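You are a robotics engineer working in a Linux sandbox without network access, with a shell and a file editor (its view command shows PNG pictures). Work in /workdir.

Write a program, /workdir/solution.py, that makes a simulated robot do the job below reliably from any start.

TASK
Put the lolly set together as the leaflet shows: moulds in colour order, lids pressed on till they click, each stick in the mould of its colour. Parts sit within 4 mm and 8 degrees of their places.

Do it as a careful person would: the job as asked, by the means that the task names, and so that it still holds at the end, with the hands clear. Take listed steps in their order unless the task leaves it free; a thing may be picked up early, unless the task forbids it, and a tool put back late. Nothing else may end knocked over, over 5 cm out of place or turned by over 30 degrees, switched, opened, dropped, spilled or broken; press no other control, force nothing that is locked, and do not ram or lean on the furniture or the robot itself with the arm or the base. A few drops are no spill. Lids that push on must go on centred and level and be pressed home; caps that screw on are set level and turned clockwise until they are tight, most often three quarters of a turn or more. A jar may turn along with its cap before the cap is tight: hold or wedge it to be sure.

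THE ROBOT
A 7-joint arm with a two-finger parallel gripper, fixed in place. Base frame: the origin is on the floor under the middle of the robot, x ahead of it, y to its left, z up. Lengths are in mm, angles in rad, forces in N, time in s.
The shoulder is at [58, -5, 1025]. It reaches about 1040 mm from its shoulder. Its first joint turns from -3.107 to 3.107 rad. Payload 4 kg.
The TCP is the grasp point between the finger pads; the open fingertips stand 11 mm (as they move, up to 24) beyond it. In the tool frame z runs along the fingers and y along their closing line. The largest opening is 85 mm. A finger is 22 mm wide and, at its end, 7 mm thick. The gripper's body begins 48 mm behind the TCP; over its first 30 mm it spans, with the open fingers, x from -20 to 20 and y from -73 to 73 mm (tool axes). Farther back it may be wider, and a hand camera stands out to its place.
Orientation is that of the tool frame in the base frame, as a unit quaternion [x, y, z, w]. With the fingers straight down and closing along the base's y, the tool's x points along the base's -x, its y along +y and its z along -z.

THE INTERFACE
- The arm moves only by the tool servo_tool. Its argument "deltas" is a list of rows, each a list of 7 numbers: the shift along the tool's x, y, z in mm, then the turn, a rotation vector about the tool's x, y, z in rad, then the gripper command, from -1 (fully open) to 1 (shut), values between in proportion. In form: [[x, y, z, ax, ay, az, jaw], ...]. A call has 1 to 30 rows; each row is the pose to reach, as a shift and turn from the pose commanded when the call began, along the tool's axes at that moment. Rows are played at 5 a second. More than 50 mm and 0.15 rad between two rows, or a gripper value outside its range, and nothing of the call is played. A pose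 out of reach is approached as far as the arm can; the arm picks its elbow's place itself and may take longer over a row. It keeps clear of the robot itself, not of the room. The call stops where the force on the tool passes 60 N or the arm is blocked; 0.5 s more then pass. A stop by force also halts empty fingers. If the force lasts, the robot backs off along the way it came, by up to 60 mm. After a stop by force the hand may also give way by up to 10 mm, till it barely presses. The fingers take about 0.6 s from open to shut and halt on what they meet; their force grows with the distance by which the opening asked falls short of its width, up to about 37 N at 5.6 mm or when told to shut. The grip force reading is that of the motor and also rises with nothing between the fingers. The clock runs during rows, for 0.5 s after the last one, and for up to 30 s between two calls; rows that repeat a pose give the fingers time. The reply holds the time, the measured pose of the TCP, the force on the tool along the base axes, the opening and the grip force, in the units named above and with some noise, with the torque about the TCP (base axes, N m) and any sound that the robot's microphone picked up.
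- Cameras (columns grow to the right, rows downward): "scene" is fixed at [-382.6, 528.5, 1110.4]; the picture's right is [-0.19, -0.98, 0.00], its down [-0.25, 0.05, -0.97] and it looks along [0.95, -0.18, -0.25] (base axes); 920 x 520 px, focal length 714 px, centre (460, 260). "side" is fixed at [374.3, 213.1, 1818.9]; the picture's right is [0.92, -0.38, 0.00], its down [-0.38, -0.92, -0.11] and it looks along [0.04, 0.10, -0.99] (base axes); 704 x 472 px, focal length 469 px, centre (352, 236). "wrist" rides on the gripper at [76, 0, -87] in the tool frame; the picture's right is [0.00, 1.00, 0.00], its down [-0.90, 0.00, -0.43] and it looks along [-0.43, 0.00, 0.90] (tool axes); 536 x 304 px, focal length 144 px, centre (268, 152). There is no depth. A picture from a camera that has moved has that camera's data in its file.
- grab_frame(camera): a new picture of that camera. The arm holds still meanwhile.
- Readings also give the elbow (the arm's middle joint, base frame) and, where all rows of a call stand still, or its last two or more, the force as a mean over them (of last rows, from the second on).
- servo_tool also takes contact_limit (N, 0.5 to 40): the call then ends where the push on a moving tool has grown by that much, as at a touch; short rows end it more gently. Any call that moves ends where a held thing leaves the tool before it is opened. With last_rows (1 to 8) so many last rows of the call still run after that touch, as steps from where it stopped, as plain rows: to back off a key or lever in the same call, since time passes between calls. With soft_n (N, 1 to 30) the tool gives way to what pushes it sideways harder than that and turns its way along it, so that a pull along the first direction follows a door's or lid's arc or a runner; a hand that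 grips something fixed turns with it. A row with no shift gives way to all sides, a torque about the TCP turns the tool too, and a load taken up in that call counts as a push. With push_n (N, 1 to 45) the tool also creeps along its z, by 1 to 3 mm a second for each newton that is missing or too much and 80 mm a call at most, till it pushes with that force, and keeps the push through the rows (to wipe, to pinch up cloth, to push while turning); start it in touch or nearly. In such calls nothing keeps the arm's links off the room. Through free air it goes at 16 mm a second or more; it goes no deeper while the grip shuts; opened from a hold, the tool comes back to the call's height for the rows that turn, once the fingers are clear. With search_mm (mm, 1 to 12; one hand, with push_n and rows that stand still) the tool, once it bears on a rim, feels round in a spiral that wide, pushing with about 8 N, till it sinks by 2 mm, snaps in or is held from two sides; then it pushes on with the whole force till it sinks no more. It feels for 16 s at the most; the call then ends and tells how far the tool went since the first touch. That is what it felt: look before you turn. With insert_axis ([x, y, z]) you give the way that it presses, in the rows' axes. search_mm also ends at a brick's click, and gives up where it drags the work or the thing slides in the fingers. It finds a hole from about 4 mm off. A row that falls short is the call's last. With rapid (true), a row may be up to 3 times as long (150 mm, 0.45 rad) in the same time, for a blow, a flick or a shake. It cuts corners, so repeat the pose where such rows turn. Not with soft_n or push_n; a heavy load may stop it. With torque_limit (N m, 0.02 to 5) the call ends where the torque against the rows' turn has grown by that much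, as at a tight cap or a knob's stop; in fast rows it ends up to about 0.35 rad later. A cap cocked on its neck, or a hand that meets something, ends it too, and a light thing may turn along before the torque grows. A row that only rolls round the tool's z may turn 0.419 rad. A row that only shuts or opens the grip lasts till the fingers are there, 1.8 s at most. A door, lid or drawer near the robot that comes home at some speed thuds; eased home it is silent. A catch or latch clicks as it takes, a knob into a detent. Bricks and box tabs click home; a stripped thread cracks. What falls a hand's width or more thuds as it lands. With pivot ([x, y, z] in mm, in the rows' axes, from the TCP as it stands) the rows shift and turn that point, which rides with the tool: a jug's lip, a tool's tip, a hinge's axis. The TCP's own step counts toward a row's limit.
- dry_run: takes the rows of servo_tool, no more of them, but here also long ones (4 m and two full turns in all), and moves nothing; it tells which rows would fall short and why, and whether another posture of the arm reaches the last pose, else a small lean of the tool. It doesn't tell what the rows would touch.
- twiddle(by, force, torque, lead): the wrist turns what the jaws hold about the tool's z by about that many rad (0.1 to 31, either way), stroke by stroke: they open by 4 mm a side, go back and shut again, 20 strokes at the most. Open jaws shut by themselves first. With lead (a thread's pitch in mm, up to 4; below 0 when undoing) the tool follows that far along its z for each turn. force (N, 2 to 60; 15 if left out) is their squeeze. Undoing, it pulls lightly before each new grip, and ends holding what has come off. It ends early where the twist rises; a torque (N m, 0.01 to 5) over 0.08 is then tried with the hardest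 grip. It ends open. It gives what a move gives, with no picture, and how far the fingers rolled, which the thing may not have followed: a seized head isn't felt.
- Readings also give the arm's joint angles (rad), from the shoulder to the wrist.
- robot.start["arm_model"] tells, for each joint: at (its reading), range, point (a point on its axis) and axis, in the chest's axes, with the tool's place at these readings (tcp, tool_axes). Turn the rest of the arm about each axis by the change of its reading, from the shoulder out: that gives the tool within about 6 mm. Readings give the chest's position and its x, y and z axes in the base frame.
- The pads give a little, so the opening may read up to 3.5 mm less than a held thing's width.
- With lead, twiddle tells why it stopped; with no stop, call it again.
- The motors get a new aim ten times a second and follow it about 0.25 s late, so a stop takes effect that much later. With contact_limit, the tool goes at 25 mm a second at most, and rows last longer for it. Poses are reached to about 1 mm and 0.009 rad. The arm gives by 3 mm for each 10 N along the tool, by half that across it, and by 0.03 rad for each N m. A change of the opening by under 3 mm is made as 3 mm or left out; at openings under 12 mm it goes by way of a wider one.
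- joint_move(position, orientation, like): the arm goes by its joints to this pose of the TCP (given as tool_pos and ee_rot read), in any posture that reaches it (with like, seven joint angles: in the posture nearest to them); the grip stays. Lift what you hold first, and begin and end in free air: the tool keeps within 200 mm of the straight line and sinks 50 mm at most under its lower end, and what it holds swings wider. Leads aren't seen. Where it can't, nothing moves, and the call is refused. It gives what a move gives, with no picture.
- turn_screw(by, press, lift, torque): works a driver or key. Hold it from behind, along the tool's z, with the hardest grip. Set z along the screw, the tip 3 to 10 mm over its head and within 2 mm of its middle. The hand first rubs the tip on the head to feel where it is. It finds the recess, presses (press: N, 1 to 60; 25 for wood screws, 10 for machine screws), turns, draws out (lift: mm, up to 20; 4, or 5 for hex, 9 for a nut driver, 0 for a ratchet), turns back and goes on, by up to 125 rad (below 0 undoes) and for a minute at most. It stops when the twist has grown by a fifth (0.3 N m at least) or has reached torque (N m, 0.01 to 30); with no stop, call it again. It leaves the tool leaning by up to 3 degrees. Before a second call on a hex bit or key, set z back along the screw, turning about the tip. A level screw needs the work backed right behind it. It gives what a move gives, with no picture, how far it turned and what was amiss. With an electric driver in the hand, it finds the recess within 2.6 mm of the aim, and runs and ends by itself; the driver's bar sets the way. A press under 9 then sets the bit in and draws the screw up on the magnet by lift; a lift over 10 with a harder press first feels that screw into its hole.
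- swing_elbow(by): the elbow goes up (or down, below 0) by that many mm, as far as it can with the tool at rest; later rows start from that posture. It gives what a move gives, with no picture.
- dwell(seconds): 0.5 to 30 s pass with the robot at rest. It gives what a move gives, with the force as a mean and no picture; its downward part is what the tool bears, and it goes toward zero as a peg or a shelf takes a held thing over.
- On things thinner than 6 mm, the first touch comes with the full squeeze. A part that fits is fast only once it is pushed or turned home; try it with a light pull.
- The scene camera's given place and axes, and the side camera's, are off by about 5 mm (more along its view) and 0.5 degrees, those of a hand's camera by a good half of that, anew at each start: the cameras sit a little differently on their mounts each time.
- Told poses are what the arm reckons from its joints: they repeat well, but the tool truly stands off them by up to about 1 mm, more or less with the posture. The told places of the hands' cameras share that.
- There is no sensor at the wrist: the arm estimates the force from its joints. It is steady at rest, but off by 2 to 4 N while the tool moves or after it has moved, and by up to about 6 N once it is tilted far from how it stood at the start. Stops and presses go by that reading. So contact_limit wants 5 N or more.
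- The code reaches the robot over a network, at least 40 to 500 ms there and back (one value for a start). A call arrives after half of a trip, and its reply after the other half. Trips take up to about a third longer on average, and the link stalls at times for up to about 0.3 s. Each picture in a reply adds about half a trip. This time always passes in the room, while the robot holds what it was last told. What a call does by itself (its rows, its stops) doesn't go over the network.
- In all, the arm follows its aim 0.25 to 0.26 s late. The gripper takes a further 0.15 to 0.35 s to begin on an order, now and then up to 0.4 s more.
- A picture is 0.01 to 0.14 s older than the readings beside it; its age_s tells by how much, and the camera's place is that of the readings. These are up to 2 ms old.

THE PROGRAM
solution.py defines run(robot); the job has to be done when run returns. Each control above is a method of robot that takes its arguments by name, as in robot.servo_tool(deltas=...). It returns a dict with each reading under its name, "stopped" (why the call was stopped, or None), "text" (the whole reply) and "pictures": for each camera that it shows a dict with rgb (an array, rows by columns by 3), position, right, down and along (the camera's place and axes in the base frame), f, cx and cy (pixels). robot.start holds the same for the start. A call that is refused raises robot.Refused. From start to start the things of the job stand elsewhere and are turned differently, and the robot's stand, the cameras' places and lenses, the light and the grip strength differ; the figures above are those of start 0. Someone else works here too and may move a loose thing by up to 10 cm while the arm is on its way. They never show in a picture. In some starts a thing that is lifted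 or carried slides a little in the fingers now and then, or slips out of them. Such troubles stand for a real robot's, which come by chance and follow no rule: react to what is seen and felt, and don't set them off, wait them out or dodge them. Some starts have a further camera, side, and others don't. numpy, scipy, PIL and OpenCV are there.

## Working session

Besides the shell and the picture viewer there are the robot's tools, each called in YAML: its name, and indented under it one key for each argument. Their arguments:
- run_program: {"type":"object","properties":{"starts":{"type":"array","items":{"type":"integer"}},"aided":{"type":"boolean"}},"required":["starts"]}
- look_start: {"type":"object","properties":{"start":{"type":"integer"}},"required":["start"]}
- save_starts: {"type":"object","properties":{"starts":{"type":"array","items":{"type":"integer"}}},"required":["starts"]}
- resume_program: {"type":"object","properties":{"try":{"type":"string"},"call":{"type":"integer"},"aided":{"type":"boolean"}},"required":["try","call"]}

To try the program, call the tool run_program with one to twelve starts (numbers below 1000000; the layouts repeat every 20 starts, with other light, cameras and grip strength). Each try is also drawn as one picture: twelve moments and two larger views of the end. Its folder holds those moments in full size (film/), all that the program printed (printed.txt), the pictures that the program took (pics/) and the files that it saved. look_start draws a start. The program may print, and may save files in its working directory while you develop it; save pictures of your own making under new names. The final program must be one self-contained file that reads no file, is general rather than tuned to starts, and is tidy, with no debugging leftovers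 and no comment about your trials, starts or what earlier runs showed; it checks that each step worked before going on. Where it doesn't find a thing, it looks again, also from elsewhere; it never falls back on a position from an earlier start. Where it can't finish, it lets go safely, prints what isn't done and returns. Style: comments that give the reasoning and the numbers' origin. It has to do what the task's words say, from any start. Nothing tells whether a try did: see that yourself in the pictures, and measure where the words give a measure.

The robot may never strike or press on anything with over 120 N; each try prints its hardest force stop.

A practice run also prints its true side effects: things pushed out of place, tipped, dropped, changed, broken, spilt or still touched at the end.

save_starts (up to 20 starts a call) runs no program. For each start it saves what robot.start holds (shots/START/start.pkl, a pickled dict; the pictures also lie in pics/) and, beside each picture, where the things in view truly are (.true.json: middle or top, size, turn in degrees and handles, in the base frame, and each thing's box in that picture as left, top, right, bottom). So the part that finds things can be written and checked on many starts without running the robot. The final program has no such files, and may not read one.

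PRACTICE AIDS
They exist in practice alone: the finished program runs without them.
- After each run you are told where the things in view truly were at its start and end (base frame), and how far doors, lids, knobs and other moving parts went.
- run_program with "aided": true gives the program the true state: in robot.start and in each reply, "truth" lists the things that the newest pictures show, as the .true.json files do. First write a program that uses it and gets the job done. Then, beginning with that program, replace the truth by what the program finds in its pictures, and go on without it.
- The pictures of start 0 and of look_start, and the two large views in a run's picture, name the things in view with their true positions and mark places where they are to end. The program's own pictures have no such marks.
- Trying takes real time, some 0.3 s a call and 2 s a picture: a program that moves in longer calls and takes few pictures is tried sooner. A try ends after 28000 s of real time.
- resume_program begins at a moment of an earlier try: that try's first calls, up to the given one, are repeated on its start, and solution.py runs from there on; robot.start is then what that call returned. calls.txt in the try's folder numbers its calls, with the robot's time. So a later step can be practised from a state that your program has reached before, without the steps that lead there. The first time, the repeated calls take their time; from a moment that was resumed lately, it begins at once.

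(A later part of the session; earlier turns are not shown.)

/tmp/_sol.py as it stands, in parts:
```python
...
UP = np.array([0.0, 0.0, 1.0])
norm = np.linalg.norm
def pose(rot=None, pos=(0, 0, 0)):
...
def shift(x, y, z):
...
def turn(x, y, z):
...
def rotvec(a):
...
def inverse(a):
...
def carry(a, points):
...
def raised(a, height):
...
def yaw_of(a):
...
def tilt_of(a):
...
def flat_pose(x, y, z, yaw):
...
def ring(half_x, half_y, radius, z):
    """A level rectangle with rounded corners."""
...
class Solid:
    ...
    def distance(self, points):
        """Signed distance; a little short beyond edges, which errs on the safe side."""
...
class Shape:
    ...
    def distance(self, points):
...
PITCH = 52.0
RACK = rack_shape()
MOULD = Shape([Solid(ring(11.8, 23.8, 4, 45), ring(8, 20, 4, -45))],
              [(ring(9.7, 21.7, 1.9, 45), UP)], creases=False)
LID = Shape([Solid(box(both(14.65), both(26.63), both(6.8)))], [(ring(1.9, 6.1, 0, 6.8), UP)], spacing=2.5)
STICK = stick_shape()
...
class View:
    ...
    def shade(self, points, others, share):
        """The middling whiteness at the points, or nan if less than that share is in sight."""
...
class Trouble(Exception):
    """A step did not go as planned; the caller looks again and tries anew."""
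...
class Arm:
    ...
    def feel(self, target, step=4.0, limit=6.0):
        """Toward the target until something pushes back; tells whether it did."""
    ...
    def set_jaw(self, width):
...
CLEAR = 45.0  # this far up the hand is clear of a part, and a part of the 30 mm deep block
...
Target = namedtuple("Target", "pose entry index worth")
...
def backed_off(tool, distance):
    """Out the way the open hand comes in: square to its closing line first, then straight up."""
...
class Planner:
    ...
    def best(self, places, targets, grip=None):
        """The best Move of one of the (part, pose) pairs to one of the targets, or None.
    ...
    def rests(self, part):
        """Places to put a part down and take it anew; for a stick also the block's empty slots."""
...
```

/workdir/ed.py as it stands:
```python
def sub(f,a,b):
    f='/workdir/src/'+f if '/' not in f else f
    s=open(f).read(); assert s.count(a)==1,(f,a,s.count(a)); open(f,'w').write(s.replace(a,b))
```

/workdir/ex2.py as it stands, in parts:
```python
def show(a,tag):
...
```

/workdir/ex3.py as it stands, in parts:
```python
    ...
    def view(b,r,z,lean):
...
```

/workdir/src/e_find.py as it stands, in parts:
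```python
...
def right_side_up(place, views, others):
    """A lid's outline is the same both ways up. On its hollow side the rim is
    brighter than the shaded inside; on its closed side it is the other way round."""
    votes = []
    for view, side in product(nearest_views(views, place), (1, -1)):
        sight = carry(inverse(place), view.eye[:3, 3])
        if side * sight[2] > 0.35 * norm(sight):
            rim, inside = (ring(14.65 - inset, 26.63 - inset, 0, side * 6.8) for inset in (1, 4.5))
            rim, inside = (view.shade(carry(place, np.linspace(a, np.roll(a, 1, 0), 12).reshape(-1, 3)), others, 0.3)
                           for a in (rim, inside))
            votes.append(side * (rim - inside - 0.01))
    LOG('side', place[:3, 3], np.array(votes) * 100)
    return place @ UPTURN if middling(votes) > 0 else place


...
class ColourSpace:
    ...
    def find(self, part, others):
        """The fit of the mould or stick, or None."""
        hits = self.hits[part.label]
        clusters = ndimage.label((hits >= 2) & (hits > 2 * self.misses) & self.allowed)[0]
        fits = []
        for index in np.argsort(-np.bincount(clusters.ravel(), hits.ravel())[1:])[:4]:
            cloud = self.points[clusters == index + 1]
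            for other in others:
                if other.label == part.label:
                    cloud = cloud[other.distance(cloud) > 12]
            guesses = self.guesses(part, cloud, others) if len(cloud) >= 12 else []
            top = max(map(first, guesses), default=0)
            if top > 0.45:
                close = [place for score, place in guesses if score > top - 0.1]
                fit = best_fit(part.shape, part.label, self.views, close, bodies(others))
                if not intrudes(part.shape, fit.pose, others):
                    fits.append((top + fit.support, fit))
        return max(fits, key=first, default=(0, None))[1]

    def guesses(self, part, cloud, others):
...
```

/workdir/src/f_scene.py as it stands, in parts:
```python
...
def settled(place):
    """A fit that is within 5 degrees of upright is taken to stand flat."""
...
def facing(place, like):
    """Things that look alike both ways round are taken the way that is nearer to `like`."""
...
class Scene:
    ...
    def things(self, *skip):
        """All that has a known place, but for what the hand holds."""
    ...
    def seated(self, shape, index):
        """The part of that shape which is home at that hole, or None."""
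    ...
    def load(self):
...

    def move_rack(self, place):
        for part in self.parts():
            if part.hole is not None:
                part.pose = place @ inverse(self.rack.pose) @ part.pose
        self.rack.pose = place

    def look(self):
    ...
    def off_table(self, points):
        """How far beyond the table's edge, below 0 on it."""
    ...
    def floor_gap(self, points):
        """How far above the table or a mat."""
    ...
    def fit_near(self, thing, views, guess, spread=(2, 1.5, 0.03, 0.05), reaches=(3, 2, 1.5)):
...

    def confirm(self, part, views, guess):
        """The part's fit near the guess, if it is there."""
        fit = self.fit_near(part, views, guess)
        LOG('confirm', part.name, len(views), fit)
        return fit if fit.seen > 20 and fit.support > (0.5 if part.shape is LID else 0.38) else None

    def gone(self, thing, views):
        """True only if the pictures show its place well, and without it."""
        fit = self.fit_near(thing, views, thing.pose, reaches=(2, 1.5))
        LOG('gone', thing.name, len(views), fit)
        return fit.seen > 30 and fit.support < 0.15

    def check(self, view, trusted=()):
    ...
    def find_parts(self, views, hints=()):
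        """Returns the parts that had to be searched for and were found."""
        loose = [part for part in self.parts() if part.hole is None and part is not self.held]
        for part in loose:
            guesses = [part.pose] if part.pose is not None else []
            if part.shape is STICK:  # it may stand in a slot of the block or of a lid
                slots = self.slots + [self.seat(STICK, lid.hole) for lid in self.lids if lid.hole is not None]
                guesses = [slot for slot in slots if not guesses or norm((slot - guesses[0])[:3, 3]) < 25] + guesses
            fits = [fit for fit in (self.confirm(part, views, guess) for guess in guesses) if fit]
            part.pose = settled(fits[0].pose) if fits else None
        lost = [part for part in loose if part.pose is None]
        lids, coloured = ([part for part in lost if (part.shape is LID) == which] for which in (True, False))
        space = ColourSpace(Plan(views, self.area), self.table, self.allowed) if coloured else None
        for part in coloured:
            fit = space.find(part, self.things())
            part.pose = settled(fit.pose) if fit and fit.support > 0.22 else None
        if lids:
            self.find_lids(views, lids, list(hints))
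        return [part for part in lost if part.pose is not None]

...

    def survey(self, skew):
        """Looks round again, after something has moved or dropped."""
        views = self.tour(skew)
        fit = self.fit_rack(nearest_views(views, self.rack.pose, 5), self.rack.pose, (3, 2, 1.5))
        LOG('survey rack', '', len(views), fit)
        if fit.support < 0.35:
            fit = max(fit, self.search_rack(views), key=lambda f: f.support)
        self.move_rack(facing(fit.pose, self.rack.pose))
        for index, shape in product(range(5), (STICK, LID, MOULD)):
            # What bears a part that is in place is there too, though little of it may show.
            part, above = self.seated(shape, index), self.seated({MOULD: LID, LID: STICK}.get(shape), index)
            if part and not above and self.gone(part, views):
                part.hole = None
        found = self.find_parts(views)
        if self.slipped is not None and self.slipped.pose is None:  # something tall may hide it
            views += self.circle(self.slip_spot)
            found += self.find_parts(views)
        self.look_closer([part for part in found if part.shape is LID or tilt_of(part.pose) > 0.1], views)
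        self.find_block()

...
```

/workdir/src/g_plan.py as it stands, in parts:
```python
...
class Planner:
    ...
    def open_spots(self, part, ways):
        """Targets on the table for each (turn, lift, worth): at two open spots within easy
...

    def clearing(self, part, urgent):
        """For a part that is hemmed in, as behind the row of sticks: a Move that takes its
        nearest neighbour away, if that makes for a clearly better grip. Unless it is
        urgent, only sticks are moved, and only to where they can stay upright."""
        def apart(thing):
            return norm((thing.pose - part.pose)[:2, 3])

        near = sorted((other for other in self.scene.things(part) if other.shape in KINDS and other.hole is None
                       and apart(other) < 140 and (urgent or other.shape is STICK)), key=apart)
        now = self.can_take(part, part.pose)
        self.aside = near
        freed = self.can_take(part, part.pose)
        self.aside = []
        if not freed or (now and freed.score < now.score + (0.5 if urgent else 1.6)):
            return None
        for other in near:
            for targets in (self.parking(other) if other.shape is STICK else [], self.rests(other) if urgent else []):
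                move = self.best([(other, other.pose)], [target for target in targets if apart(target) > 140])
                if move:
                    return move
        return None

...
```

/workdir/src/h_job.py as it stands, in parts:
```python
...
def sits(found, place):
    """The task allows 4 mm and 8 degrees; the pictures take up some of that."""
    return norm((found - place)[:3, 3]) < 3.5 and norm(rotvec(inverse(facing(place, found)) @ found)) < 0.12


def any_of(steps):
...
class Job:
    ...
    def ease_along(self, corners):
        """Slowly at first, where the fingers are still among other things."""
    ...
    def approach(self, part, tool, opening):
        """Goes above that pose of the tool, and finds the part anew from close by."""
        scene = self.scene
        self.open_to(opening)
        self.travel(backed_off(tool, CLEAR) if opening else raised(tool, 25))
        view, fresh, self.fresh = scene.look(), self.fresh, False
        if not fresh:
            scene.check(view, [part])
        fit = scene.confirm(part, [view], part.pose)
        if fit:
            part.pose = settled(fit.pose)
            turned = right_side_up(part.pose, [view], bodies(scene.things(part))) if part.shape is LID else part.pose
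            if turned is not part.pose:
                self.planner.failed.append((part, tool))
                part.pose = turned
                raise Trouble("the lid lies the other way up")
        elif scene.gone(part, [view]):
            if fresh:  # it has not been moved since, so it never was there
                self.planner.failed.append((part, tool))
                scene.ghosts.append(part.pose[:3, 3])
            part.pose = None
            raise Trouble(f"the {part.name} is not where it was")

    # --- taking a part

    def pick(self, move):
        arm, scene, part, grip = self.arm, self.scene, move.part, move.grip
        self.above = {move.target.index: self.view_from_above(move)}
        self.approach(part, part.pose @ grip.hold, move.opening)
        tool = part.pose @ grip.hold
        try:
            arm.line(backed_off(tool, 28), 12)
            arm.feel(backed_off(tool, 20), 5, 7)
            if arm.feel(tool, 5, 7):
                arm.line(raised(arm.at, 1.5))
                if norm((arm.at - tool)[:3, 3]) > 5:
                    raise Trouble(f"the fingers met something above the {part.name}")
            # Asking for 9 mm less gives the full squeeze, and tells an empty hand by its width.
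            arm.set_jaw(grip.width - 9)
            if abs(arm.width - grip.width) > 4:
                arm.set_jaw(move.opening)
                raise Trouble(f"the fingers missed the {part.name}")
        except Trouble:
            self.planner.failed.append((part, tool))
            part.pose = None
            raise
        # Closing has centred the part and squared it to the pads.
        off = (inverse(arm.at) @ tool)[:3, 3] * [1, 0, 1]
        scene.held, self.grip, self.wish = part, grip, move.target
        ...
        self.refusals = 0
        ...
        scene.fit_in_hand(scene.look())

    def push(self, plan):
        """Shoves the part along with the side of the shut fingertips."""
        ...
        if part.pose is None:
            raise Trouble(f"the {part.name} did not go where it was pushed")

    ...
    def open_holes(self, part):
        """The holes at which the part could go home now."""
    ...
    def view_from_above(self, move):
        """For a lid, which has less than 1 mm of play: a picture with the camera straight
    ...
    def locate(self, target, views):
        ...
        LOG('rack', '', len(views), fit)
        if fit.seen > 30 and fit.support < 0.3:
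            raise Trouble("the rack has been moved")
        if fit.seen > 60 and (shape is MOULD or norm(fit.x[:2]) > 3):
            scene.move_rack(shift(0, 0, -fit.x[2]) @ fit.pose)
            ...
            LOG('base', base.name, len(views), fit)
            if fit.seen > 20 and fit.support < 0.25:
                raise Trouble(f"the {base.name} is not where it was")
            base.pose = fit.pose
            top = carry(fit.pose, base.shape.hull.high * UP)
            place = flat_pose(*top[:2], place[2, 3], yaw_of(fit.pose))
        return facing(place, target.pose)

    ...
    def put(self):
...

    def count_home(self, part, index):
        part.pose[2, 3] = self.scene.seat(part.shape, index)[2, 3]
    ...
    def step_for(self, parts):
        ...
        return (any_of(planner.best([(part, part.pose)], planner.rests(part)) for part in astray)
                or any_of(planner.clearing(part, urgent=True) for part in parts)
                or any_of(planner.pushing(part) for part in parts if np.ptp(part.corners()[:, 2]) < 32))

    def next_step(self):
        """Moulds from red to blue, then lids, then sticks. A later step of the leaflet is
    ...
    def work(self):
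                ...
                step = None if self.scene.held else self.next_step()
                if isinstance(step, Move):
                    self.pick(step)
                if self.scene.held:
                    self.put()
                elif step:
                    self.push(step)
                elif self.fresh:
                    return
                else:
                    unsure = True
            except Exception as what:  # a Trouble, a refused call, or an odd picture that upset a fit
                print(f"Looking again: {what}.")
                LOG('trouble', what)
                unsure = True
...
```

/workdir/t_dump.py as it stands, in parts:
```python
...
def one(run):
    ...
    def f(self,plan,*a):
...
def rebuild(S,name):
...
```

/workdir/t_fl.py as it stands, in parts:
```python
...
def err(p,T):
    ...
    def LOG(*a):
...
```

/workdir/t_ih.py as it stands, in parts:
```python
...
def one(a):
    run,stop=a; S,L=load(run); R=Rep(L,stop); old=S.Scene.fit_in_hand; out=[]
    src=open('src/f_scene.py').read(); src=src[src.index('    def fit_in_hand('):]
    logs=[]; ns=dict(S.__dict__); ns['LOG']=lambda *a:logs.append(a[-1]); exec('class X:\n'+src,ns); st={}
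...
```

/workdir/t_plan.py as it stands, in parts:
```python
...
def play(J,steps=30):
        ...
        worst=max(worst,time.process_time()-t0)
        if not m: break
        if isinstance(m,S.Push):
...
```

View /workdir/v/a.jpg

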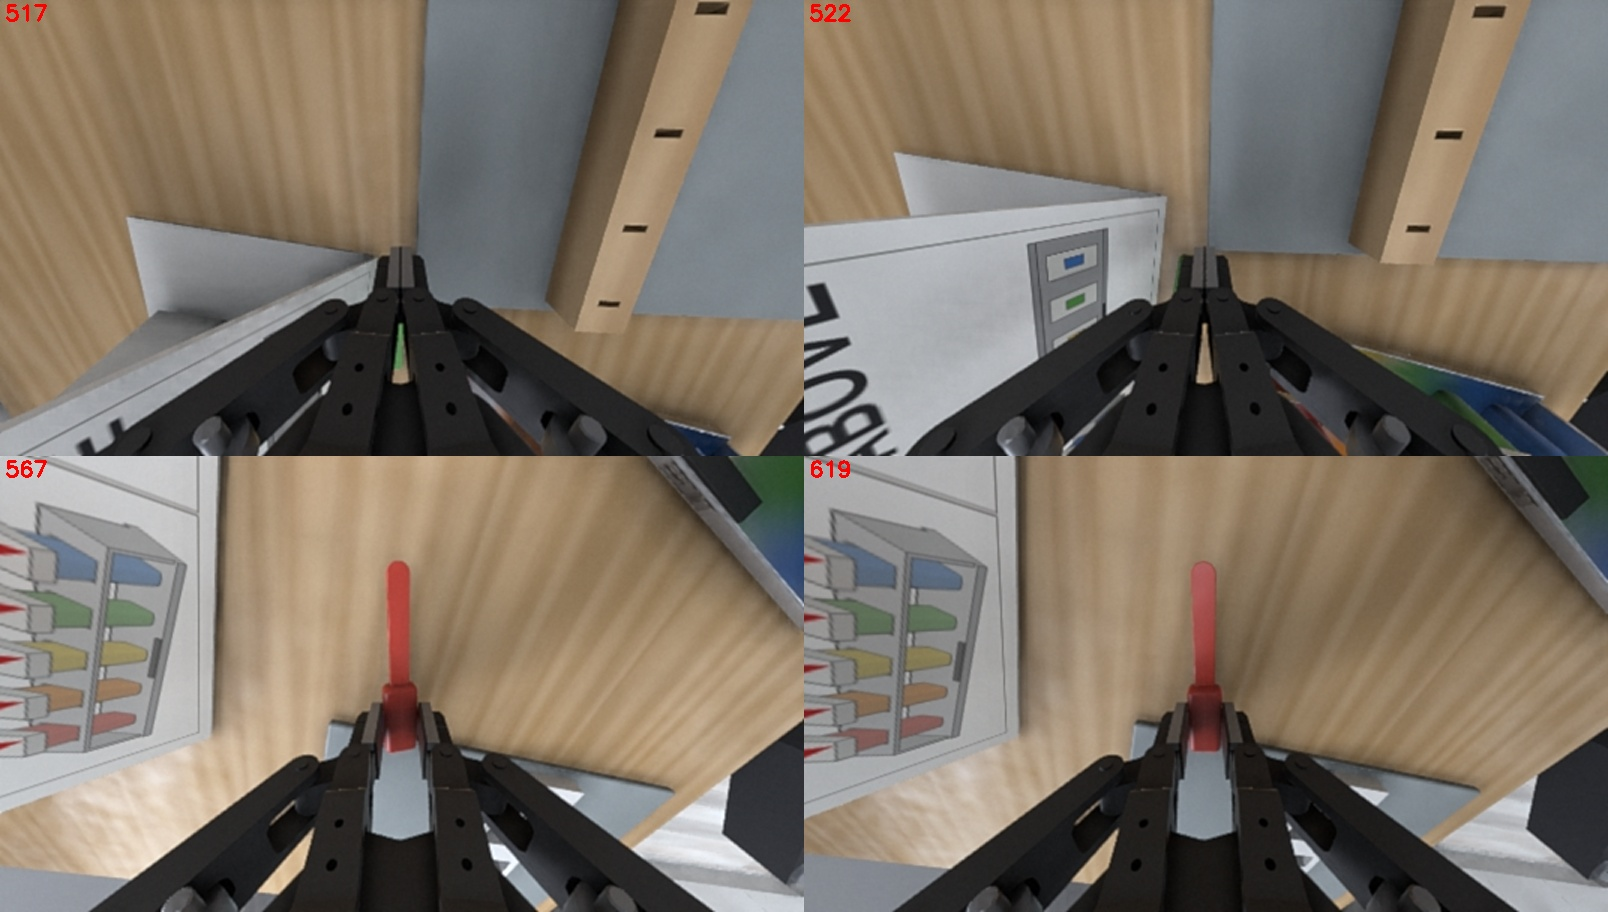

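```bash
cd /workdir && grep -E "^(567|619) gone" runs/019_start30/log.txt | cut -c1-100; grep -h " gone rack" runs/01[789]*/log.txt | awk '$8>30{print $6, $8}' | sort -n | head -12 | tr '\n' ';'
python - <<'E'
from ed import sub
sub('e_find.py','''    """A lid's outline is the same both ways up. On its hollow side the rim is
    brighter than the shaded inside; on its closed side it is the other way round."""
''','''    """A lid's outline is the same both ways up. Its closed side is evenly bright; on its
    hollow side the rim and the middle stand out from the shaded band between them."""
''')
sub('e_find.py','''            rim, inside = (ring(14.65 - inset, 26.63 - inset, 0, side * 6.8) for inset in (1, 4.5))
            rim, inside = (view.shade(carry(place, np.linspace(a, np.roll(a, 1, 0), 12).reshape(-1, 3)), others, 0.3)
                           for a in (rim, inside))
            votes.append(side * (rim - inside - 0.01))
''','''            rings = [carry(place, ring(14.65 - inset, 26.63 - inset, 0, side * 6.8)) for inset in (2, 4.5, 10)]
            rim, band, middle = (view.shade(np.linspace(a, np.roll(a, 1, 0), 12).reshape(-1, 3), others, 0.3)
                                 for a in rings)
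            # Grain and sharpening make up to 7 per cent; from close by the hollow makes over 20.
            limit = np.interp(norm(sight), (170, 260), (0.15, 0.07))
            votes.append(side * (abs(rim - band) + abs(middle - band) - limit))
''')
sub('f_scene.py','''    def confirm(self, part, views, guess):
        """The part's fit near the guess, if it is there."""
        fit = self.fit_near(part, views, guess)
        LOG('confirm', part.name, len(views), fit)
        return fit if fit.seen > 20 and fit.support > (0.5 if part.shape is LID else 0.38) else None
''','''    def confirm(self, part, views, guess, least=0.38):
        """The part's fit near the guess, if it is there. Edges of the wrong colour give a
        support of 0.2 at the most; a lid has no colour to go by."""
        fit = self.fit_near(part, views, guess)
        LOG('confirm', part.name, len(views), fit)
        return fit if fit.seen > 20 and fit.support > (0.5 if part.shape is LID else least) else None
''')
sub('f_scene.py','''        return fit.seen > 30 and fit.support < 0.15
''','''        return fit.seen > (80 if thing is self.rack else 30) and fit.support < 0.15
''')
sub('f_scene.py','''        for part in loose:
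            guesses = [part.pose] if part.pose is not None else []
            if part.shape is STICK:  # it may stand in a slot of the block or of a lid
                slots = self.slots + [self.seat(STICK, lid.hole) for lid in self.lids if lid.hole is not None]
                guesses = [slot for slot in slots if not guesses or norm((slot - guesses[0])[:3, 3]) < 25] + guesses
            fits = [fit for fit in (self.confirm(part, views, guess) for guess in guesses) if fit]
            part.pose = settled(fits[0].pose) if fits else None
''','''        faint = {}  # fits at the known places, in case a search finds no better one
        for part in loose:
            guesses = [part.pose] if part.pose is not None else []
            if part.shape is STICK:  # it may stand in a slot of the block or of a lid
                slots = self.slots + [lid.pose for lid in self.lids if lid.hole is not None]
                guesses = [slot for slot in slots if not guesses or norm((slot - guesses[0])[:3, 3]) < 25] + guesses
            fits = [fit for fit in (self.confirm(part, views, guess, 0.24) for guess in guesses) if fit]
            faint[part] = fits[:1]
            part.pose = next((settled(fit.pose) for fit in fits if fit.support > 0.38), None)
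''')
sub('f_scene.py','''            fit = space.find(part, self.things())
            part.pose = settled(fit.pose) if fit and fit.support > 0.22 else None
''','''            fit = max(faint[part] + space.find(part, self.things()), key=lambda f: f.support, default=None)
            part.pose = settled(fit.pose) if fit and fit.support > 0.22 else None
''')
sub('e_find.py','''        """The fit of the mould or stick, or None."""''','''        """A list with the best fit of the mould or stick, or an empty one."""''')
sub('e_find.py','''        return max(fits, key=first, default=(0, None))[1]
''','''        return [fit for _, fit in sorted(fits, key=first)[-1:]]
''')
sub('f_scene.py','''    def survey(self, skew):''','''    def move_stack(self, top, place):
        """Moves a seated mould or lid there, and with it all else that is at its hole."""
        change, spot = place @ inverse(top.pose), top.pose[:3, 3]
        for part in self.things(self.rack, *self.fixtures):
            if part.hole == top.hole or (part.shape is STICK and norm(part.pose[:3, 3] - spot) < 8):
                part.pose = change @ part.pose

    def check_hole(self, index, views):
        """What was put there may be gone. Or it may lean: a mould that is knocked tips
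        about the rack's top plate, its foot slides, and it stays so."""
        top = self.seated(LID, index) or self.seated(MOULD, index)
        if not top:
            return
        hole, upright = self.rack.pose @ shift(PITCH * (index - 2), 0, 32), self.seat(top.shape, index)
        fit = self.fit_near(top, views, top.pose)
        for lean in product((0, 0.1, -0.1), (0, 0.1, -0.1, 0.2, -0.2, 0.3, -0.3)) if fit.support < 0.55 else ():
            guess = facing(hole @ turn(*lean, 0) @ inverse(hole) @ upright, top.pose)
            fit = max(fit, self.fit_near(top, views, guess), key=lambda f: f.support - 0.1 * tilt_of(f.pose))
        LOG('lean', top.name, index, (fit.pose - upright)[:3, 3], round(tilt_of(fit.pose), 2), fit)
        if fit.seen > 30 and fit.support > 0.45 and norm((fit.pose - top.pose)[:3, 3]) + 30 * tilt_of(fit.pose) > 2.5:
            self.move_stack(top, fit.pose)
        for part in filter(None, (self.seated(shape, index) for shape in (STICK, LID, MOULD))):
            if not self.gone(part, views) and (part.shape is not MOULD or top is not part or tilt_of(part.pose) < 0.09):
                break  # what bears a part that is in place is there too, though little of it may show
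            part.hole = None

    def survey(self, skew):''')
sub('f_scene.py','''        for index, shape in product(range(5), (STICK, LID, MOULD)):
            # What bears a part that is in place is there too, though little of it may show.
            part, above = self.seated(shape, index), self.seated({MOULD: LID, LID: STICK}.get(shape), index)
            if part and not above and self.gone(part, views):
                part.hole = None
''','''        for index in range(5):
            self.check_hole(index, views)
''')
sub('h_job.py','''    return norm((found - place)[:3, 3]) < 3.5 and norm(rotvec(inverse(facing(place, found)) @ found)) < 0.12
''','''    turned = norm(rotvec(inverse(facing(place, found)) @ found))
    return norm((found - place)[:3, 3]) < 3.5 and turned < 0.12 and tilt_of(found) < 0.09
''')
sub('h_job.py','''    def pick(self, move):
        arm, scene, part, grip = self.arm, self.scene, move.part, move.grip
        self.above = {move.target.index: self.view_from_above(move)}
        self.approach(part, part.pose @ grip.hold, move.opening)
''','''    def grasp(self, move):
        """Closes the fingers on the part; returns the pose that the tool was meant to have."""
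        arm, part, grip = self.arm, move.part, move.grip
        self.approach(part, part.pose @ grip.hold, move.opening)
''')
sub('h_job.py','''            self.planner.failed.append((part, tool))
            part.pose = None
            raise
        # Closing''','''            self.planner.failed.append((part, tool))
            self.scene.forget(part)
            raise
        return tool

    def pick(self, move):
        arm, scene, part, grip = self.arm, self.scene, move.part, move.grip
        self.above = {move.target.index: self.view_from_above(move)}
        tool = self.grasp(move)
        # Closing''')
sub('h_job.py','''                scene.ghosts.append(part.pose[:3, 3])
            part.pose = None
''','''                scene.ghosts.append(part.pose[:3, 3])
            scene.forget(part)
''')
sub('f_scene.py','''    def move_rack(self, place):''','''    def forget(self, part):
        """A loose part is then searched for; a seated one is checked in its hole."""
        if part.hole is None:
            part.pose = None

    def move_rack(self, place):''')
sub('h_job.py','''    def count_home(self, part, index):''','''    def straighten(self, move):
        """A leaning mould is taken by its lid, lifted off the rack's floor and stood upright."""
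        arm, scene, lid = self.arm, self.scene, move.part
        self.planner.failed.append((lid, lid.pose @ move.grip.hold))  # so that this is not tried for ever
        self.grasp(move)
        tool = move.target.pose @ move.grip.hold
        try:
            arm.feel(raised(arm.aim, 3), 3, 8)
            arm.feel(raised(tool, 3), 3, 8)
            arm.feel(raised(tool, -1.5), 2.5, 6)
        finally:
            arm.set_jaw(move.release)
        scene.move_stack(lid, raised(move.target.pose, -1.3))
        self.ease_along([backed_off(arm.aim, distance) for distance in (20, CLEAR)])
        fit = scene.confirm(lid, [scene.look()], lid.pose)
        if not fit:
            raise Trouble("the mould that leaned does not stand as it should")
        scene.move_stack(lid, fit.pose)

    def count_home(self, part, index):''')
sub('h_job.py','''        scene = self.scene
        for parts in (scene.moulds, scene.lids, scene.sticks):
''','''        scene = self.scene
        for lid in scene.lids:
            seat = facing(scene.seat(LID, lid.hole), lid.pose) if lid.clicked and lid.hole is not None else None
            if seat is not None and norm((lid.pose - seat)[:2, 3]) > 2.8:  # with the pictures' error, near the 4 allowed
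                move = self.planner.best([(lid, lid.pose)], [Target(seat, 0.0, lid.hole, 0.0)])
                if move:
                    return move
        for parts in (scene.moulds, scene.lids, scene.sticks):
''')
sub('h_job.py','''                if isinstance(step, Move):
                    self.pick(step)
                if self.scene.held:
                    self.put()
                elif step:
                    self.push(step)
                elif self.fresh:
''','''                if self.scene.held:
                    self.put()
                elif isinstance(step, Push):
                    self.push(step)
                elif step and step.part.hole is not None:
                    self.straighten(step)
                elif step:
                    self.pick(step)
                    self.put()
                elif self.fresh:
''')
sub('h_job.py','''did not go where it was pushed''','''can't be seen where it was pushed''')
E
cat > t_x.py <<'E'
import dev,numpy as np,sys
from t_dump import rebuild
from t_fl import err
S=dev.load()
for name in ['019_start30_350','019_start30_470','019_start30_555','019_start30_598','019_start30_641']:
    J,views,d,L=rebuild(S,name); sc=J.scene
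    T=[t for v in views for t in L[v.call][2].get('truth') or []]
    S.LOG=lambda *a: print('  ',*[('sup %.2f seen %.0f'%(x.support,x.seen) if isinstance(x,S.Fit) else x.round(1) if isinstance(x,np.ndarray) else x) for x in a]) if a[0]=='lean' else None
    for i in range(5): sc.check_hole(i,views)
    lost=sc.find_parts(views); print(name,[err(p,T) for p in sc.parts() if p.pose is not None and 'BAD' in err(p,T)],[p.name for p in sc.parts() if p.pose is None],err(sc.seated(S.LID,0),T))
    m=J.next_step(); print(type(m).__name__,m.part.name,m.part.hole,round(m.score,1))
E
timeout 500 python t_x.py
```

```text
567 gone rack 1 sup 0.08 seen 45 x [ 0.02 -0.03  0.   -0.    0.    0.01]
619 gone rack 1 sup 0.05 seen 40 x [-0.    0.01 -0.   -0.    0.    0.01]
0.05 40;0.08 45;0.17 144;0.21 41;0.22 167;0.22 72;0.23 167;0.24 140;0.24 186;0.25 71;0.26 100;0.27 171;   lean lid 0 [-0.3 -1.  -0.5] 0.01 sup 0.80 seen 198
   lean lid 1 [-0.2 -0.3 -0.6] 0.01 sup 0.79 seen 282
   lean lid 2 [ 0.5 -1.1 -0.5] 0.01 sup 0.78 seen 203
   lean lid 3 [ 1.1 -0.8 -0.6] 0.02 sup 0.80 seen 182
   lean blue mould 4 [ 1.  -0.2  0.7] 0.01 sup 0.76 seen 86
019_start30_350 [] [] lid e1 t0/0
Move lid None 5.3
   lean lid 0 [-7.6 -5.4 -1.8] 0.29 sup 0.57 seen 181
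   lean lid 1 [ 0.2 -0.3 -1.2] 0.01 sup 0.81 seen 235
   lean lid 2 [ 0.6 -1.3 -0.8] 0.01 sup 0.78 seen 215
   lean lid 3 [ 1.4 -1.  -1. ] 0.01 sup 0.83 seen 178
   lean lid 4 [ 1.1 -0.4 -0.8] 0.0 sup 0.83 seen 107
019_start30_470 ['red mould e6 t17/16 BAD[567. 358. 798.][562.0, 358.0, 797.0]'] [] lid e1 t17/16
Move lid 0 5.6
   lean lid 0 [-8.8 -5.6 -1.3] 0.24 sup 0.45 seen 302
   lean lid 1 [-0.4 -0.6  0.4] 0.01 sup 0.77 seen 331
   lean lid 2 [-0.3 -1.6  0.2] 0.03 sup 0.76 seen 234
   lean lid 3 [ 0.6 -0.8  0.2] 0.01 sup 0.80 seen 242
   lean lid 4 [ 0.7  0.1 -0.5] 0.01 sup 0.73 seen 95
019_start30_555 [] [] lid e1 t14/16
Move lid 0 5.6
   lean lid 0 [-10.6   0.7  -0.1] 0.32 sup 0.59 seen 190
   lean lid 1 [-0.  -0.4 -1.1] 0.01 sup 0.75 seen 234
   lean lid 2 [ 0.6 -1.4 -1. ] 0.02 sup 0.70 seen 163
   lean lid 3 [ 1.4 -1.1 -1. ] 0.01 sup 0.83 seen 177
   lean lid 4 [ 0.9 -0.6 -0.6] 0.01 sup 0.79 seen 81
019_start30_598 ['red mould e5 t18/19 BAD[567. 359. 800.][562.0, 357.0, 800.0]'] [] lid e2 t18/19
Move lid 0 4.8
   lean lid 0 [-9.5 -0.8 -0.2] 0.22 sup 0.33 seen 204
   lean lid 1 [ 0.1 -0.8 -0.9] 0.01 sup 0.70 seen 201
   lean lid 2 [ 0.4 -1.8 -0.5] 0.0 sup 0.71 seen 143
   lean lid 3 [ 1.2 -1.4 -0.6] 0.02 sup 0.79 seen 166
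   lean lid 4 [ 0.7 -0.6 -0.7] 0.01 sup 0.72 seen 117
019_start30_641 ['red mould e6 t0/19 BAD[560. 356. 795.][562.0, 357.0, 800.0]', 'lid e8 t0/19 BAD[555. 356. 838.][548.0, 357.0, 841.0]'] ['red stick', 'orange stick'] lid e8 t0/19 BAD[555. 356. 838.][548.0, 357.0, 841.0]
Move lid 0 5.8
```

```bash
cd /workdir && python - <<'E'
from ed import sub
sub('f_scene.py','''            fit = max(fit, self.fit_near(top, views, guess), key=lambda f: f.support - 0.1 * tilt_of(f.pose))
''','''            fit = max(fit, self.fit_near(top, views, guess, (3, 1.5, 0.08, 0.06), (4, 3, 2, 1.5)),
                      key=lambda f: f.support - 0.1 * tilt_of(f.pose))
''')
sub('f_scene.py','''product((0, 0.1, -0.1), (0, 0.1, -0.1, 0.2, -0.2, 0.3, -0.3))''','''product(np.arange(-2, 3) / 10, np.arange(-3, 4) / 10)''')
sub('h_job.py','''        if fit.seen > 30 and fit.support < 0.3:
            raise Trouble("the rack has been moved")
        if fit.seen > 60 and (shape''','''        if fit.seen > 30 and fit.support < 0.3 and not self.fresh:
            raise Trouble("the rack has been moved")
        if fit.seen > 60 and fit.support > 0.3 and (shape''')
sub('h_job.py','''            if fit.seen > 20 and fit.support < 0.25:
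                raise Trouble(f"the {base.name} is not where it was")
            base.pose = fit.pose
            top = carry(fit.pose, base.shape.hull.high * UP)
            place = flat_pose(*top[:2], place[2, 3], yaw_of(fit.pose))
''','''            if fit.support > 0.25:
                base.pose = fit.pose
            elif fit.seen > 20 and not self.fresh:
                raise Trouble(f"the {base.name} is not where it was")
            top = carry(base.pose, base.shape.hull.high * UP)
            place = flat_pose(*top[:2], place[2, 3], yaw_of(base.pose))
''')
E
cat > t_drop.py <<'E'
"""t_drop.py a b: random drops (seeds a..b), planning only"""
import sys,time,numpy as np
from t_plan import S,scene,play
def setup(seed):
    rng=np.random.default_rng(seed); J=scene(seed%20); sc=J.scene; S.LOG=lambda *a:None
    k=int(rng.integers(0,15)); n=0
    while True:
        m=J.next_step()
        if isinstance(m,S.Push): m.part.pose=S.shift(*m.stroke)@m.part.pose; continue
        home=m.target.index in J.open_holes(m.part)
        if n>=k: break
        m.part.pose=m.target.pose.copy()
        if home: m.part.hole=m.target.index; n+=1
    p=m.part; a,b=p.pose[:3,3].copy(),m.target.pose[:3,3]
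    ways={S.MOULD:[(0,1.53,0)]*5+[(1.53,0,0)]*2+[(0,np.pi,0)],S.LID:[(0,0,0)]*3+[(0,np.pi,0)]*4+[(0,np.pi/2,0)],S.STICK:[(0,np.pi/2,0)]}[p.shape]
    w=ways[rng.integers(len(ways))]
    while True:
        xy=a+(b-a)*rng.uniform(0,.9)+rng.normal(0,45,3); P=S.flat_pose(*xy[:2],sc.table+60,rng.uniform(0,6.3))@S.turn(*w)
        for _ in range(4): P=S.raised(P,-sc.floor_gap(S.carry(P,p.shape.skin)).min())
        pts=S.carry(P,p.shape.skin)
        if sc.off_table(P[:3,3])>-15 or S.RACK.hull.distance(S.carry(S.inverse(sc.rack.pose),pts)).min()<0: continue
        if min(t.distance(pts).min() for t in sc.things(p) if t.shape is not S.MAT)>0.5: break
    p.pose=P; near=min((t.distance(pts).min(),t.name) for t in sc.things(p) if t.shape is not S.MAT)
    return J,p,f'{seed} L{seed%20} {p.name} t{np.degrees(S.tilt_of(P)):.0f} r{S.norm(P[:2,3]-sc.kin.shoulder[:2]):.0f} {near[1]} {near[0]:.0f}:'
def one(seed):
    J,p,s=setup(seed); return s+play(J,40)
if __name__=='__main__':
    from multiprocessing import Pool
    a=[int(x) for x in sys.argv[1:]]
    for o in Pool(2).imap(one,range(*a) if len(a)==2 else a[1:] if a[0]<0 else a): print(o,flush=True)
E
timeout 570 python t_drop.py 0 120 > v/drop.txt; wc -l v/drop.txt; grep -c "left 0" v/drop.txt; grep -v "left 0" v/drop.txt | cut -c1-230
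```

```text
6 v/drop.txt
6
```

```bash
cd /workdir; pkill -f t_drop.py; cat v/drop.txt | cut -c1-250; cat dev.py | head -20; timeout 100 python - <<'E'
import faulthandler; faulthandler.dump_traceback_later(60,exit=True)
import t_drop
print(t_drop.one(6))
E
```

```text
0 L0 orange stick t90 r751 block 4:.. PUSH45(l9 g3.4) [S1y32>32 to None t90 s1.5 g8] [S1y45>45 to None t0 s3.3 g8]. left 0 worst 17s
1 L1 lid t180 r488 rack 40: Lx9>9(s3.7 g8 a204) Lx4>4(s3.5 g8 a176) [Ly30>60 to None t90 s3.8 g8] [Ly0>0 to None t90 s5.2 g8] [Ly45>45 to None t0 s4.4 g8]...... left 0 worst 6s
2 L2 yellow stick t90 r513 block 45: [S2y0>0 to None t90 s3.8 g8] [S2y45>45 to None t0 s3.7 g8]... left 0 worst 3s
3 L3 yellow stick t90 r523 rack 31:.. [S2y0>0 to None t90 s3.7 g8] [S2y32>58 to None t0 s3.6 g8]. left 0 worst 3s
4 L4 green stick t90 r580 rack 24:.... [S3y0>0 to None t90 s2.5 g8] [S3y32>58 to None t0 s3.1 g8]. left 0 worst 2s
5 L5 red stick t90 r575 rack 28:.... [S0y0>0 to None t90 s3.1 g8] [S0y32>58 to None t0 s3.7 g8]. left 0 worst 4s
import pickle,glob,sys,os,time
def load(*mods):
    src=''.join(open(f'/workdir/src/{m}.py').read() for m in mods) if mods else ''.join(open(f).read() for f in sorted(glob.glob('/workdir/src/*.py')))
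    open('/tmp/_sol.py','w').write(src+'\ndef LOG(*a): pass\n'); sys.path.insert(0,'/tmp'); sys.modules.pop('_sol',None); sys.dont_write_bytecode=True
    import _sol; return _sol
def things(shots):
    th={}
    for s in shots:
        for t in s['truth'] or []: th[(t['name'],tuple(t['centre']))]=t
    return list(th.values())
import numpy as np
np.set_printoptions(precision=2,suppress=True,linewidth=200)
import cv2
def views_of(S,shots,M=np.eye(4)):
    g=np.mean([S.white_balance(s['pic']['rgb']) for s in shots[:3]],0)
    E0=S.pose(np.array([[0,-.9028,-.4301],[1,0,0],[0,-.4301,.9028]]),[76.3,0,-86.7])
    vs=[S.View(s['pic'],g,S.pose(S.camera_pose(s['pic'])[:3,:3]@E0[:3,:3].T,s['at'][:3,3]),s['w'],E0@M) for s in shots]
    for v,s in zip(vs,shots): v.raw=s['pic']['rgb']; v.tag=s.get('tag')
    return vs
def tpose(S,t): return S.flat_pose(*t['centre'],np.radians(t['yaw']))Timeout (0:01:00)!
Thread 0x00007f84faeb9780 (most recent call first):
  File "/tmp/_sol.py", line 1484 in gap_to
  File "/tmp/_sol.py", line 1735 in <genexpr>
  File "/tmp/_sol.py", line 1735 in finger_room
  File "/tmp/_sol.py", line 1754 in pushers
  File "/tmp/_sol.py", line 1710 in pushing
  File "/tmp/_sol.py", line 2153 in <genexpr>
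  File "/tmp/_sol.py", line 1836 in any_of
  File "/tmp/_sol.py", line 2153 in step_for
  File "/tmp/_sol.py", line 2171 in next_step
  File "/workdir/t_plan.py", line 17 in play
  File "/workdir/t_drop.py", line 26 in one
  File "<stdin>", line 3 in <module>
```

```bash
cd /workdir && sed -i 's/        if not m: break/        if not m: break\n        if time.process_time()-T0>150: out+=" <SLOW>"; break/; s/; out=.*worst=0/&; T0=time.process_time()/' t_plan.py && timeout 400 python -c "
import t_drop
print(t_drop.one(6))"; (timeout 3000 python t_drop.py 7 140 > v/drop.txt 2>&1 &)
```

```text
6 L6 lid t180 r452 rack 27:... PUSH45(l0 g12.0) PUSH45(l17 g12.0) PUSH15(l0 g12.0) PUSH45(l0 g12.0) PUSH45(l9 g12.0) PUSH45(l0 g12.0) PUSH45(l9 g12.0) PUSH45(l0 g12.0) PUSH45(l9 g12.0) PUSH45(l0 g12.0) <SLOW> left 6 worst 27s
```

```bash
cd /workdir && pkill -f t_drop.py; python - <<'E'
from ed import sub
sub('g_plan.py','''    def clearing(self, part, urgent):''','''    def to_the_open(self, part):
        """Where there is room to take a part but not to turn it, it is first carried off as it lies."""
        spots = self.open_spots(part, [(pose(part.pose[:3, :3]), 0, 0)])
        return self.best([(part, part.pose)], [spot for spot in spots if norm((spot.pose - part.pose)[:2, 3]) > 60])

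    def clearing(self, part, urgent):''')
sub('h_job.py','''                or any_of(planner.clearing(part, urgent=True) for part in parts)
''','''                or any_of(planner.to_the_open(part) for part in parts)
                or any_of(planner.clearing(part, urgent=True) for part in parts)
''')
E
(timeout 3000 python t_drop.py 6 140 > v/drop.txt 2>&1 &) ; sleep 560; wc -l v/drop.txt; grep -c "left 0" v/drop.txt; head -1 v/drop.txt;  grep -v "left 0" v/drop.txt | cut -c1-230
```

```text
25 v/drop.txt
20
6 L6 lid t180 r452 rack 27:... [Ly15>15 to None t180 s4.8 g8] [Ly0>0 to None t180 s5.4 g8] [Ly0>0 to None t180 s5.4 g8] [Ly0>0 to None t180 s5.4 g8] [Ly0>0 to None t180 s5.4 g8] [Ly0>0 to None t180 s5.4 g8] [Ly0>0 to None t180 s5.4 g8] [Ly0>0 to None t180 s5.4 g8] [Ly0>0 to None t180 s5.4 g8] [Ly0>0 to None t180 s5.4 g8] [Ly0>0 to None t180 s5.4 g8] [Ly0>0 to None t180 s5.4 g8] [Ly0>0 to None t180 s5.4 g8] [Ly0>0 to None t180 s5.4 g8] [Ly0>0 to None t180 s5.4 g8] [Ly0>0 to None t180 s5.4 g8] [Ly0>0 to None t180 s5.4 g8] [Ly0>0 to None t180 s5.4 g8] [Ly0>0 to None t180 s5.4 g8] [Ly0>0 to None t180 s5.4 g8] [Ly0>0 to None t180 s5.4 g8] [Ly0>0 to None t180 s5.4 g8] [Ly0>0 to None t180 s5.4 g8] [Ly0>0 to None t180 s5.4 g8] [Ly0>0 to None t180 s5.4 g8] [Ly0>0 to None t180 s5.4 g8] [Ly0>0 to None t180 s5.4 g8] [Ly0>0 to None t180 s5.4 g8] [Ly0>0 to None t180 s5.4 g8] [Ly0>0 to None t180 s5.4 g8] [Ly0>0 to None t180 s5.4 g8] [Ly0>0 to None t180 s5.4 g8] [Ly0>0 to None t180 s5.4 g8] [Ly0>0 to None t180 s5.4 g8] [Ly0>0 to None t180 s5.4 g8] [Ly0>0 to None t180 s5.4 g8] [Ly0>0 to None t180 s5.4 g8] left 6 worst 4s
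6 L6 lid t180 r452 rack 27:... [Ly15>15 to None t180 s4.8 g8] [Ly0>0 to None t180 s5.4 g8] [Ly0>0 to None t180 s5.4 g8] [Ly0>0 to None t180 s5.4 g8] [Ly0>0 to None t180 s5.4 g8] [Ly0>0 to None t180 s5.4 g8] [Ly0>0 to None t180 s5.
9 L9 lid t180 r570 lid 49:. Lx4>4(s3.7 g8 a248) Lx4>4(s3.5 g6 a212) [Ly0>0 to None t180 s5.8 g8] [Ly0>0 to None t180 s5.8 g8] [Ly0>0 to None t180 s5.8 g8] [Ly0>0 to None t180 s5.8 g8] [Ly0>0 to None t180 s5.8 g8] [Ly0>0 to None t1
16 L16 lid t180 r534 block 49:. [Lx0>0 to None t180 s5.3 g8] [Ly0>0 to None t180 s5.7 g8] [Ly0>0 to None t180 s5.8 g8] [Ly0>0 to None t180 s5.8 g8] [Ly0>0 to None t180 s5.8 g8] [Ly0>0 to None t180 s5.8 g8] [Ly0>0 to None t180 s5.8
19 L19 lid t180 r627 block 11: [S2x0>0 to 0 t0 s5.8 g8] [Lx15>15 to None t180 s3.1 g4] [Ly0>0 to None t180 s5.7 g8] [Ly0>0 to None t180 s5.8 g8] [Ly0>0 to None t180 s5.8 g8] [Ly0>0 to None t180 s5.8 g8] [Ly0>0 to None t180 s5.8 g8
23 L3 red mould t88 r376 yellow mould 46:.... [M0x2>2 to None t88 s5.4 g8] [M0x2>2 to None t88 s5.4 g8] [M0x2>2 to None t88 s5.4 g8] [M0x2>2 to None t88 s5.4 g8] [M0x2>2 to None t88 s5.4 g8] [M0x2>2 to None t88 s5.4 g8] [M0x2>2 to
```

```bash
cd /workdir && sleep 200; pkill -f t_drop.py; grep -c . v/drop.txt; grep -v "left 0" v/drop.txt | cut -c1-130 | tail -n +6; cat > t_x.py <<'E'
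import t_drop,numpy as np,sys
from t_plan import S,lean,play
for seed in (6,9,16,23):
    J,p,s=t_drop.setup(seed); print(s,play(J,6 if seed==23 else 5)[:100]); P=J.planner; sc=J.scene
    goals=[g for i in J.open_holes(p)[:1] for g in P.goals(p,i)]
    left=P.rests(p); print(' spots',{tuple(r.pose[:2,3].round()) for r in left},'r',{round(S.norm(r.pose[:2,3]-sc.kin.shoulder[:2])) for r in left})
    for lv in range(4):
        on=[P.best([(p,r.pose)],goals) for r in left]; lead=[r._replace(worth=m.score-5) for r,m in zip(left,on) if m]
        print('  level',lv,len(lead),[(round(np.degrees(S.tilt_of(r.pose))),round(lean(r.pose@m.grip.hold)),round(lean(m.target.pose@m.grip.hold))) for r,m in zip(left,on) if m][::4][:8]); left=[r for r,m in zip(left,on) if not m]
        if not lead: break
        goals=lead; print('   direct',bool(P.best([(p,p.pose)],lead)))
E
timeout 300 python t_x.py
```

```text
50
40 L0 lid t180 r580 rack 62: [Ly0>0 to None t180 s5.8 g8] [Ly0>0 to None t180 s5.8 g8] [Ly0>0 to None t180 s5.8 g8] [Ly0>0 to None
42 L2 orange mould t88 r514 rack 12:... [M1x2>2 to None t88 s5.4 g8] [M1x2>2 to None t88 s5.4 g8] [M1x2>2 to None t88 s5.4 g8] [M1
43 L3 lid t180 r496 lid 63:.. [Ly0>0 to None t180 s5.7 g8] [Ly0>0 to None t180 s5.8 g8] [Ly0>0 to None t180 s5.8 g8] [Ly0>0 to Non
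53 L13 green stick t90 r611 rack 5:... <the green stick can't be taken> left 1 worst 0s
6 L6 lid t180 r452 rack 27: ... [Ly15>15 to None t180 s4.8 g8] [Ly0>0 to None t180 s5.4 g8] left 6 worst 5s
 spots {(np.float64(770.0), np.float64(-58.0)), (np.float64(771.0), np.float64(-40.0)), (np.float64(632.0), np.float64(97.0))} r {712, 580}
  level 0 24 [(0, 0, 0), (0, 0, 0), (0, 0, 0), (0, 0, 0), (0, 0, 0), (0, 4, 4)]
   direct False
  level 1 2 [(90, 45, 45)]
   direct False
  level 2 46 [(90, 0, 0), (90, 0, 0), (90, 0, 0), (90, 0, 0), (90, 0, 0), (90, 0, 0), (90, 0, 0), (90, 0, 0)]
   direct False
  level 3 0 []
9 L9 lid t180 r570 lid 49: . Lx4>4(s3.7 g8 a248) Lx4>4(s3.5 g6 a212) [Ly0>0 to None t180 s5.8 g8] [Ly0>0 to None t180 s5.8 g8] 
 spots {(np.float64(628.0), np.float64(23.0)), (np.float64(554.0), np.float64(387.0))} r {568, 628}
  level 0 24 [(0, 0, 0), (0, 0, 0), (0, 0, 0), (0, 0, 0), (0, 0, 0), (0, 0, 0)]
   direct False
  level 1 0 []
16 L16 lid t180 r534 block 49: . [Lx0>0 to None t180 s5.3 g8] [Ly0>0 to None t180 s5.7 g8] [Ly0>0 to None t180 s5.8 g8] [Ly0>0 to N
 spots {(np.float64(721.0), np.float64(-63.0)), (np.float64(338.0), np.float64(590.0)), (np.float64(614.0), np.float64(44.0))} r {664, 652, 556}
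  level 0 24 [(0, 0, 0), (0, 0, 0), (0, 0, 0), (0, 0, 0), (0, 0, 0), (0, 0, 0)]
   direct False
  level 1 2 [(90, 57, 33)]
   direct False
  level 2 46 [(90, 0, 0), (90, 0, 0), (90, 0, 0), (90, 0, 0), (90, 0, 0), (90, 0, 0), (90, 0, 0), (90, 0, 0)]
   direct False
  level 3 0 []
23 L3 red mould t88 r376 yellow mould 46: .... [M0x2>2 to None t88 s5.4 g8] [M0x2>2 to None t88 s5.4 g8] left 11 worst 10s
 spots {(np.float64(338.0), np.float64(577.0)), (np.float64(432.0), np.float64(491.0)), (np.float64(348.0), np.float64(598.0)), (np.float64(685.0), np.float64(-64.0))} r {664, 628, 616, 640}
  level 0 26 [(0, 0, 0), (0, 0, 0), (0, 0, 0), (0, 0, 0), (0, 0, 0), (0, 0, 0), (88, 55, 33)]
   direct False
  level 1 46 [(88, 2, 2), (88, 2, 2), (88, 2, 2), (88, 2, 2), (88, 2, 2), (88, 2, 2), (88, 2, 2), (88, 2, 2)]
   direct False
  level 2 0 []
```

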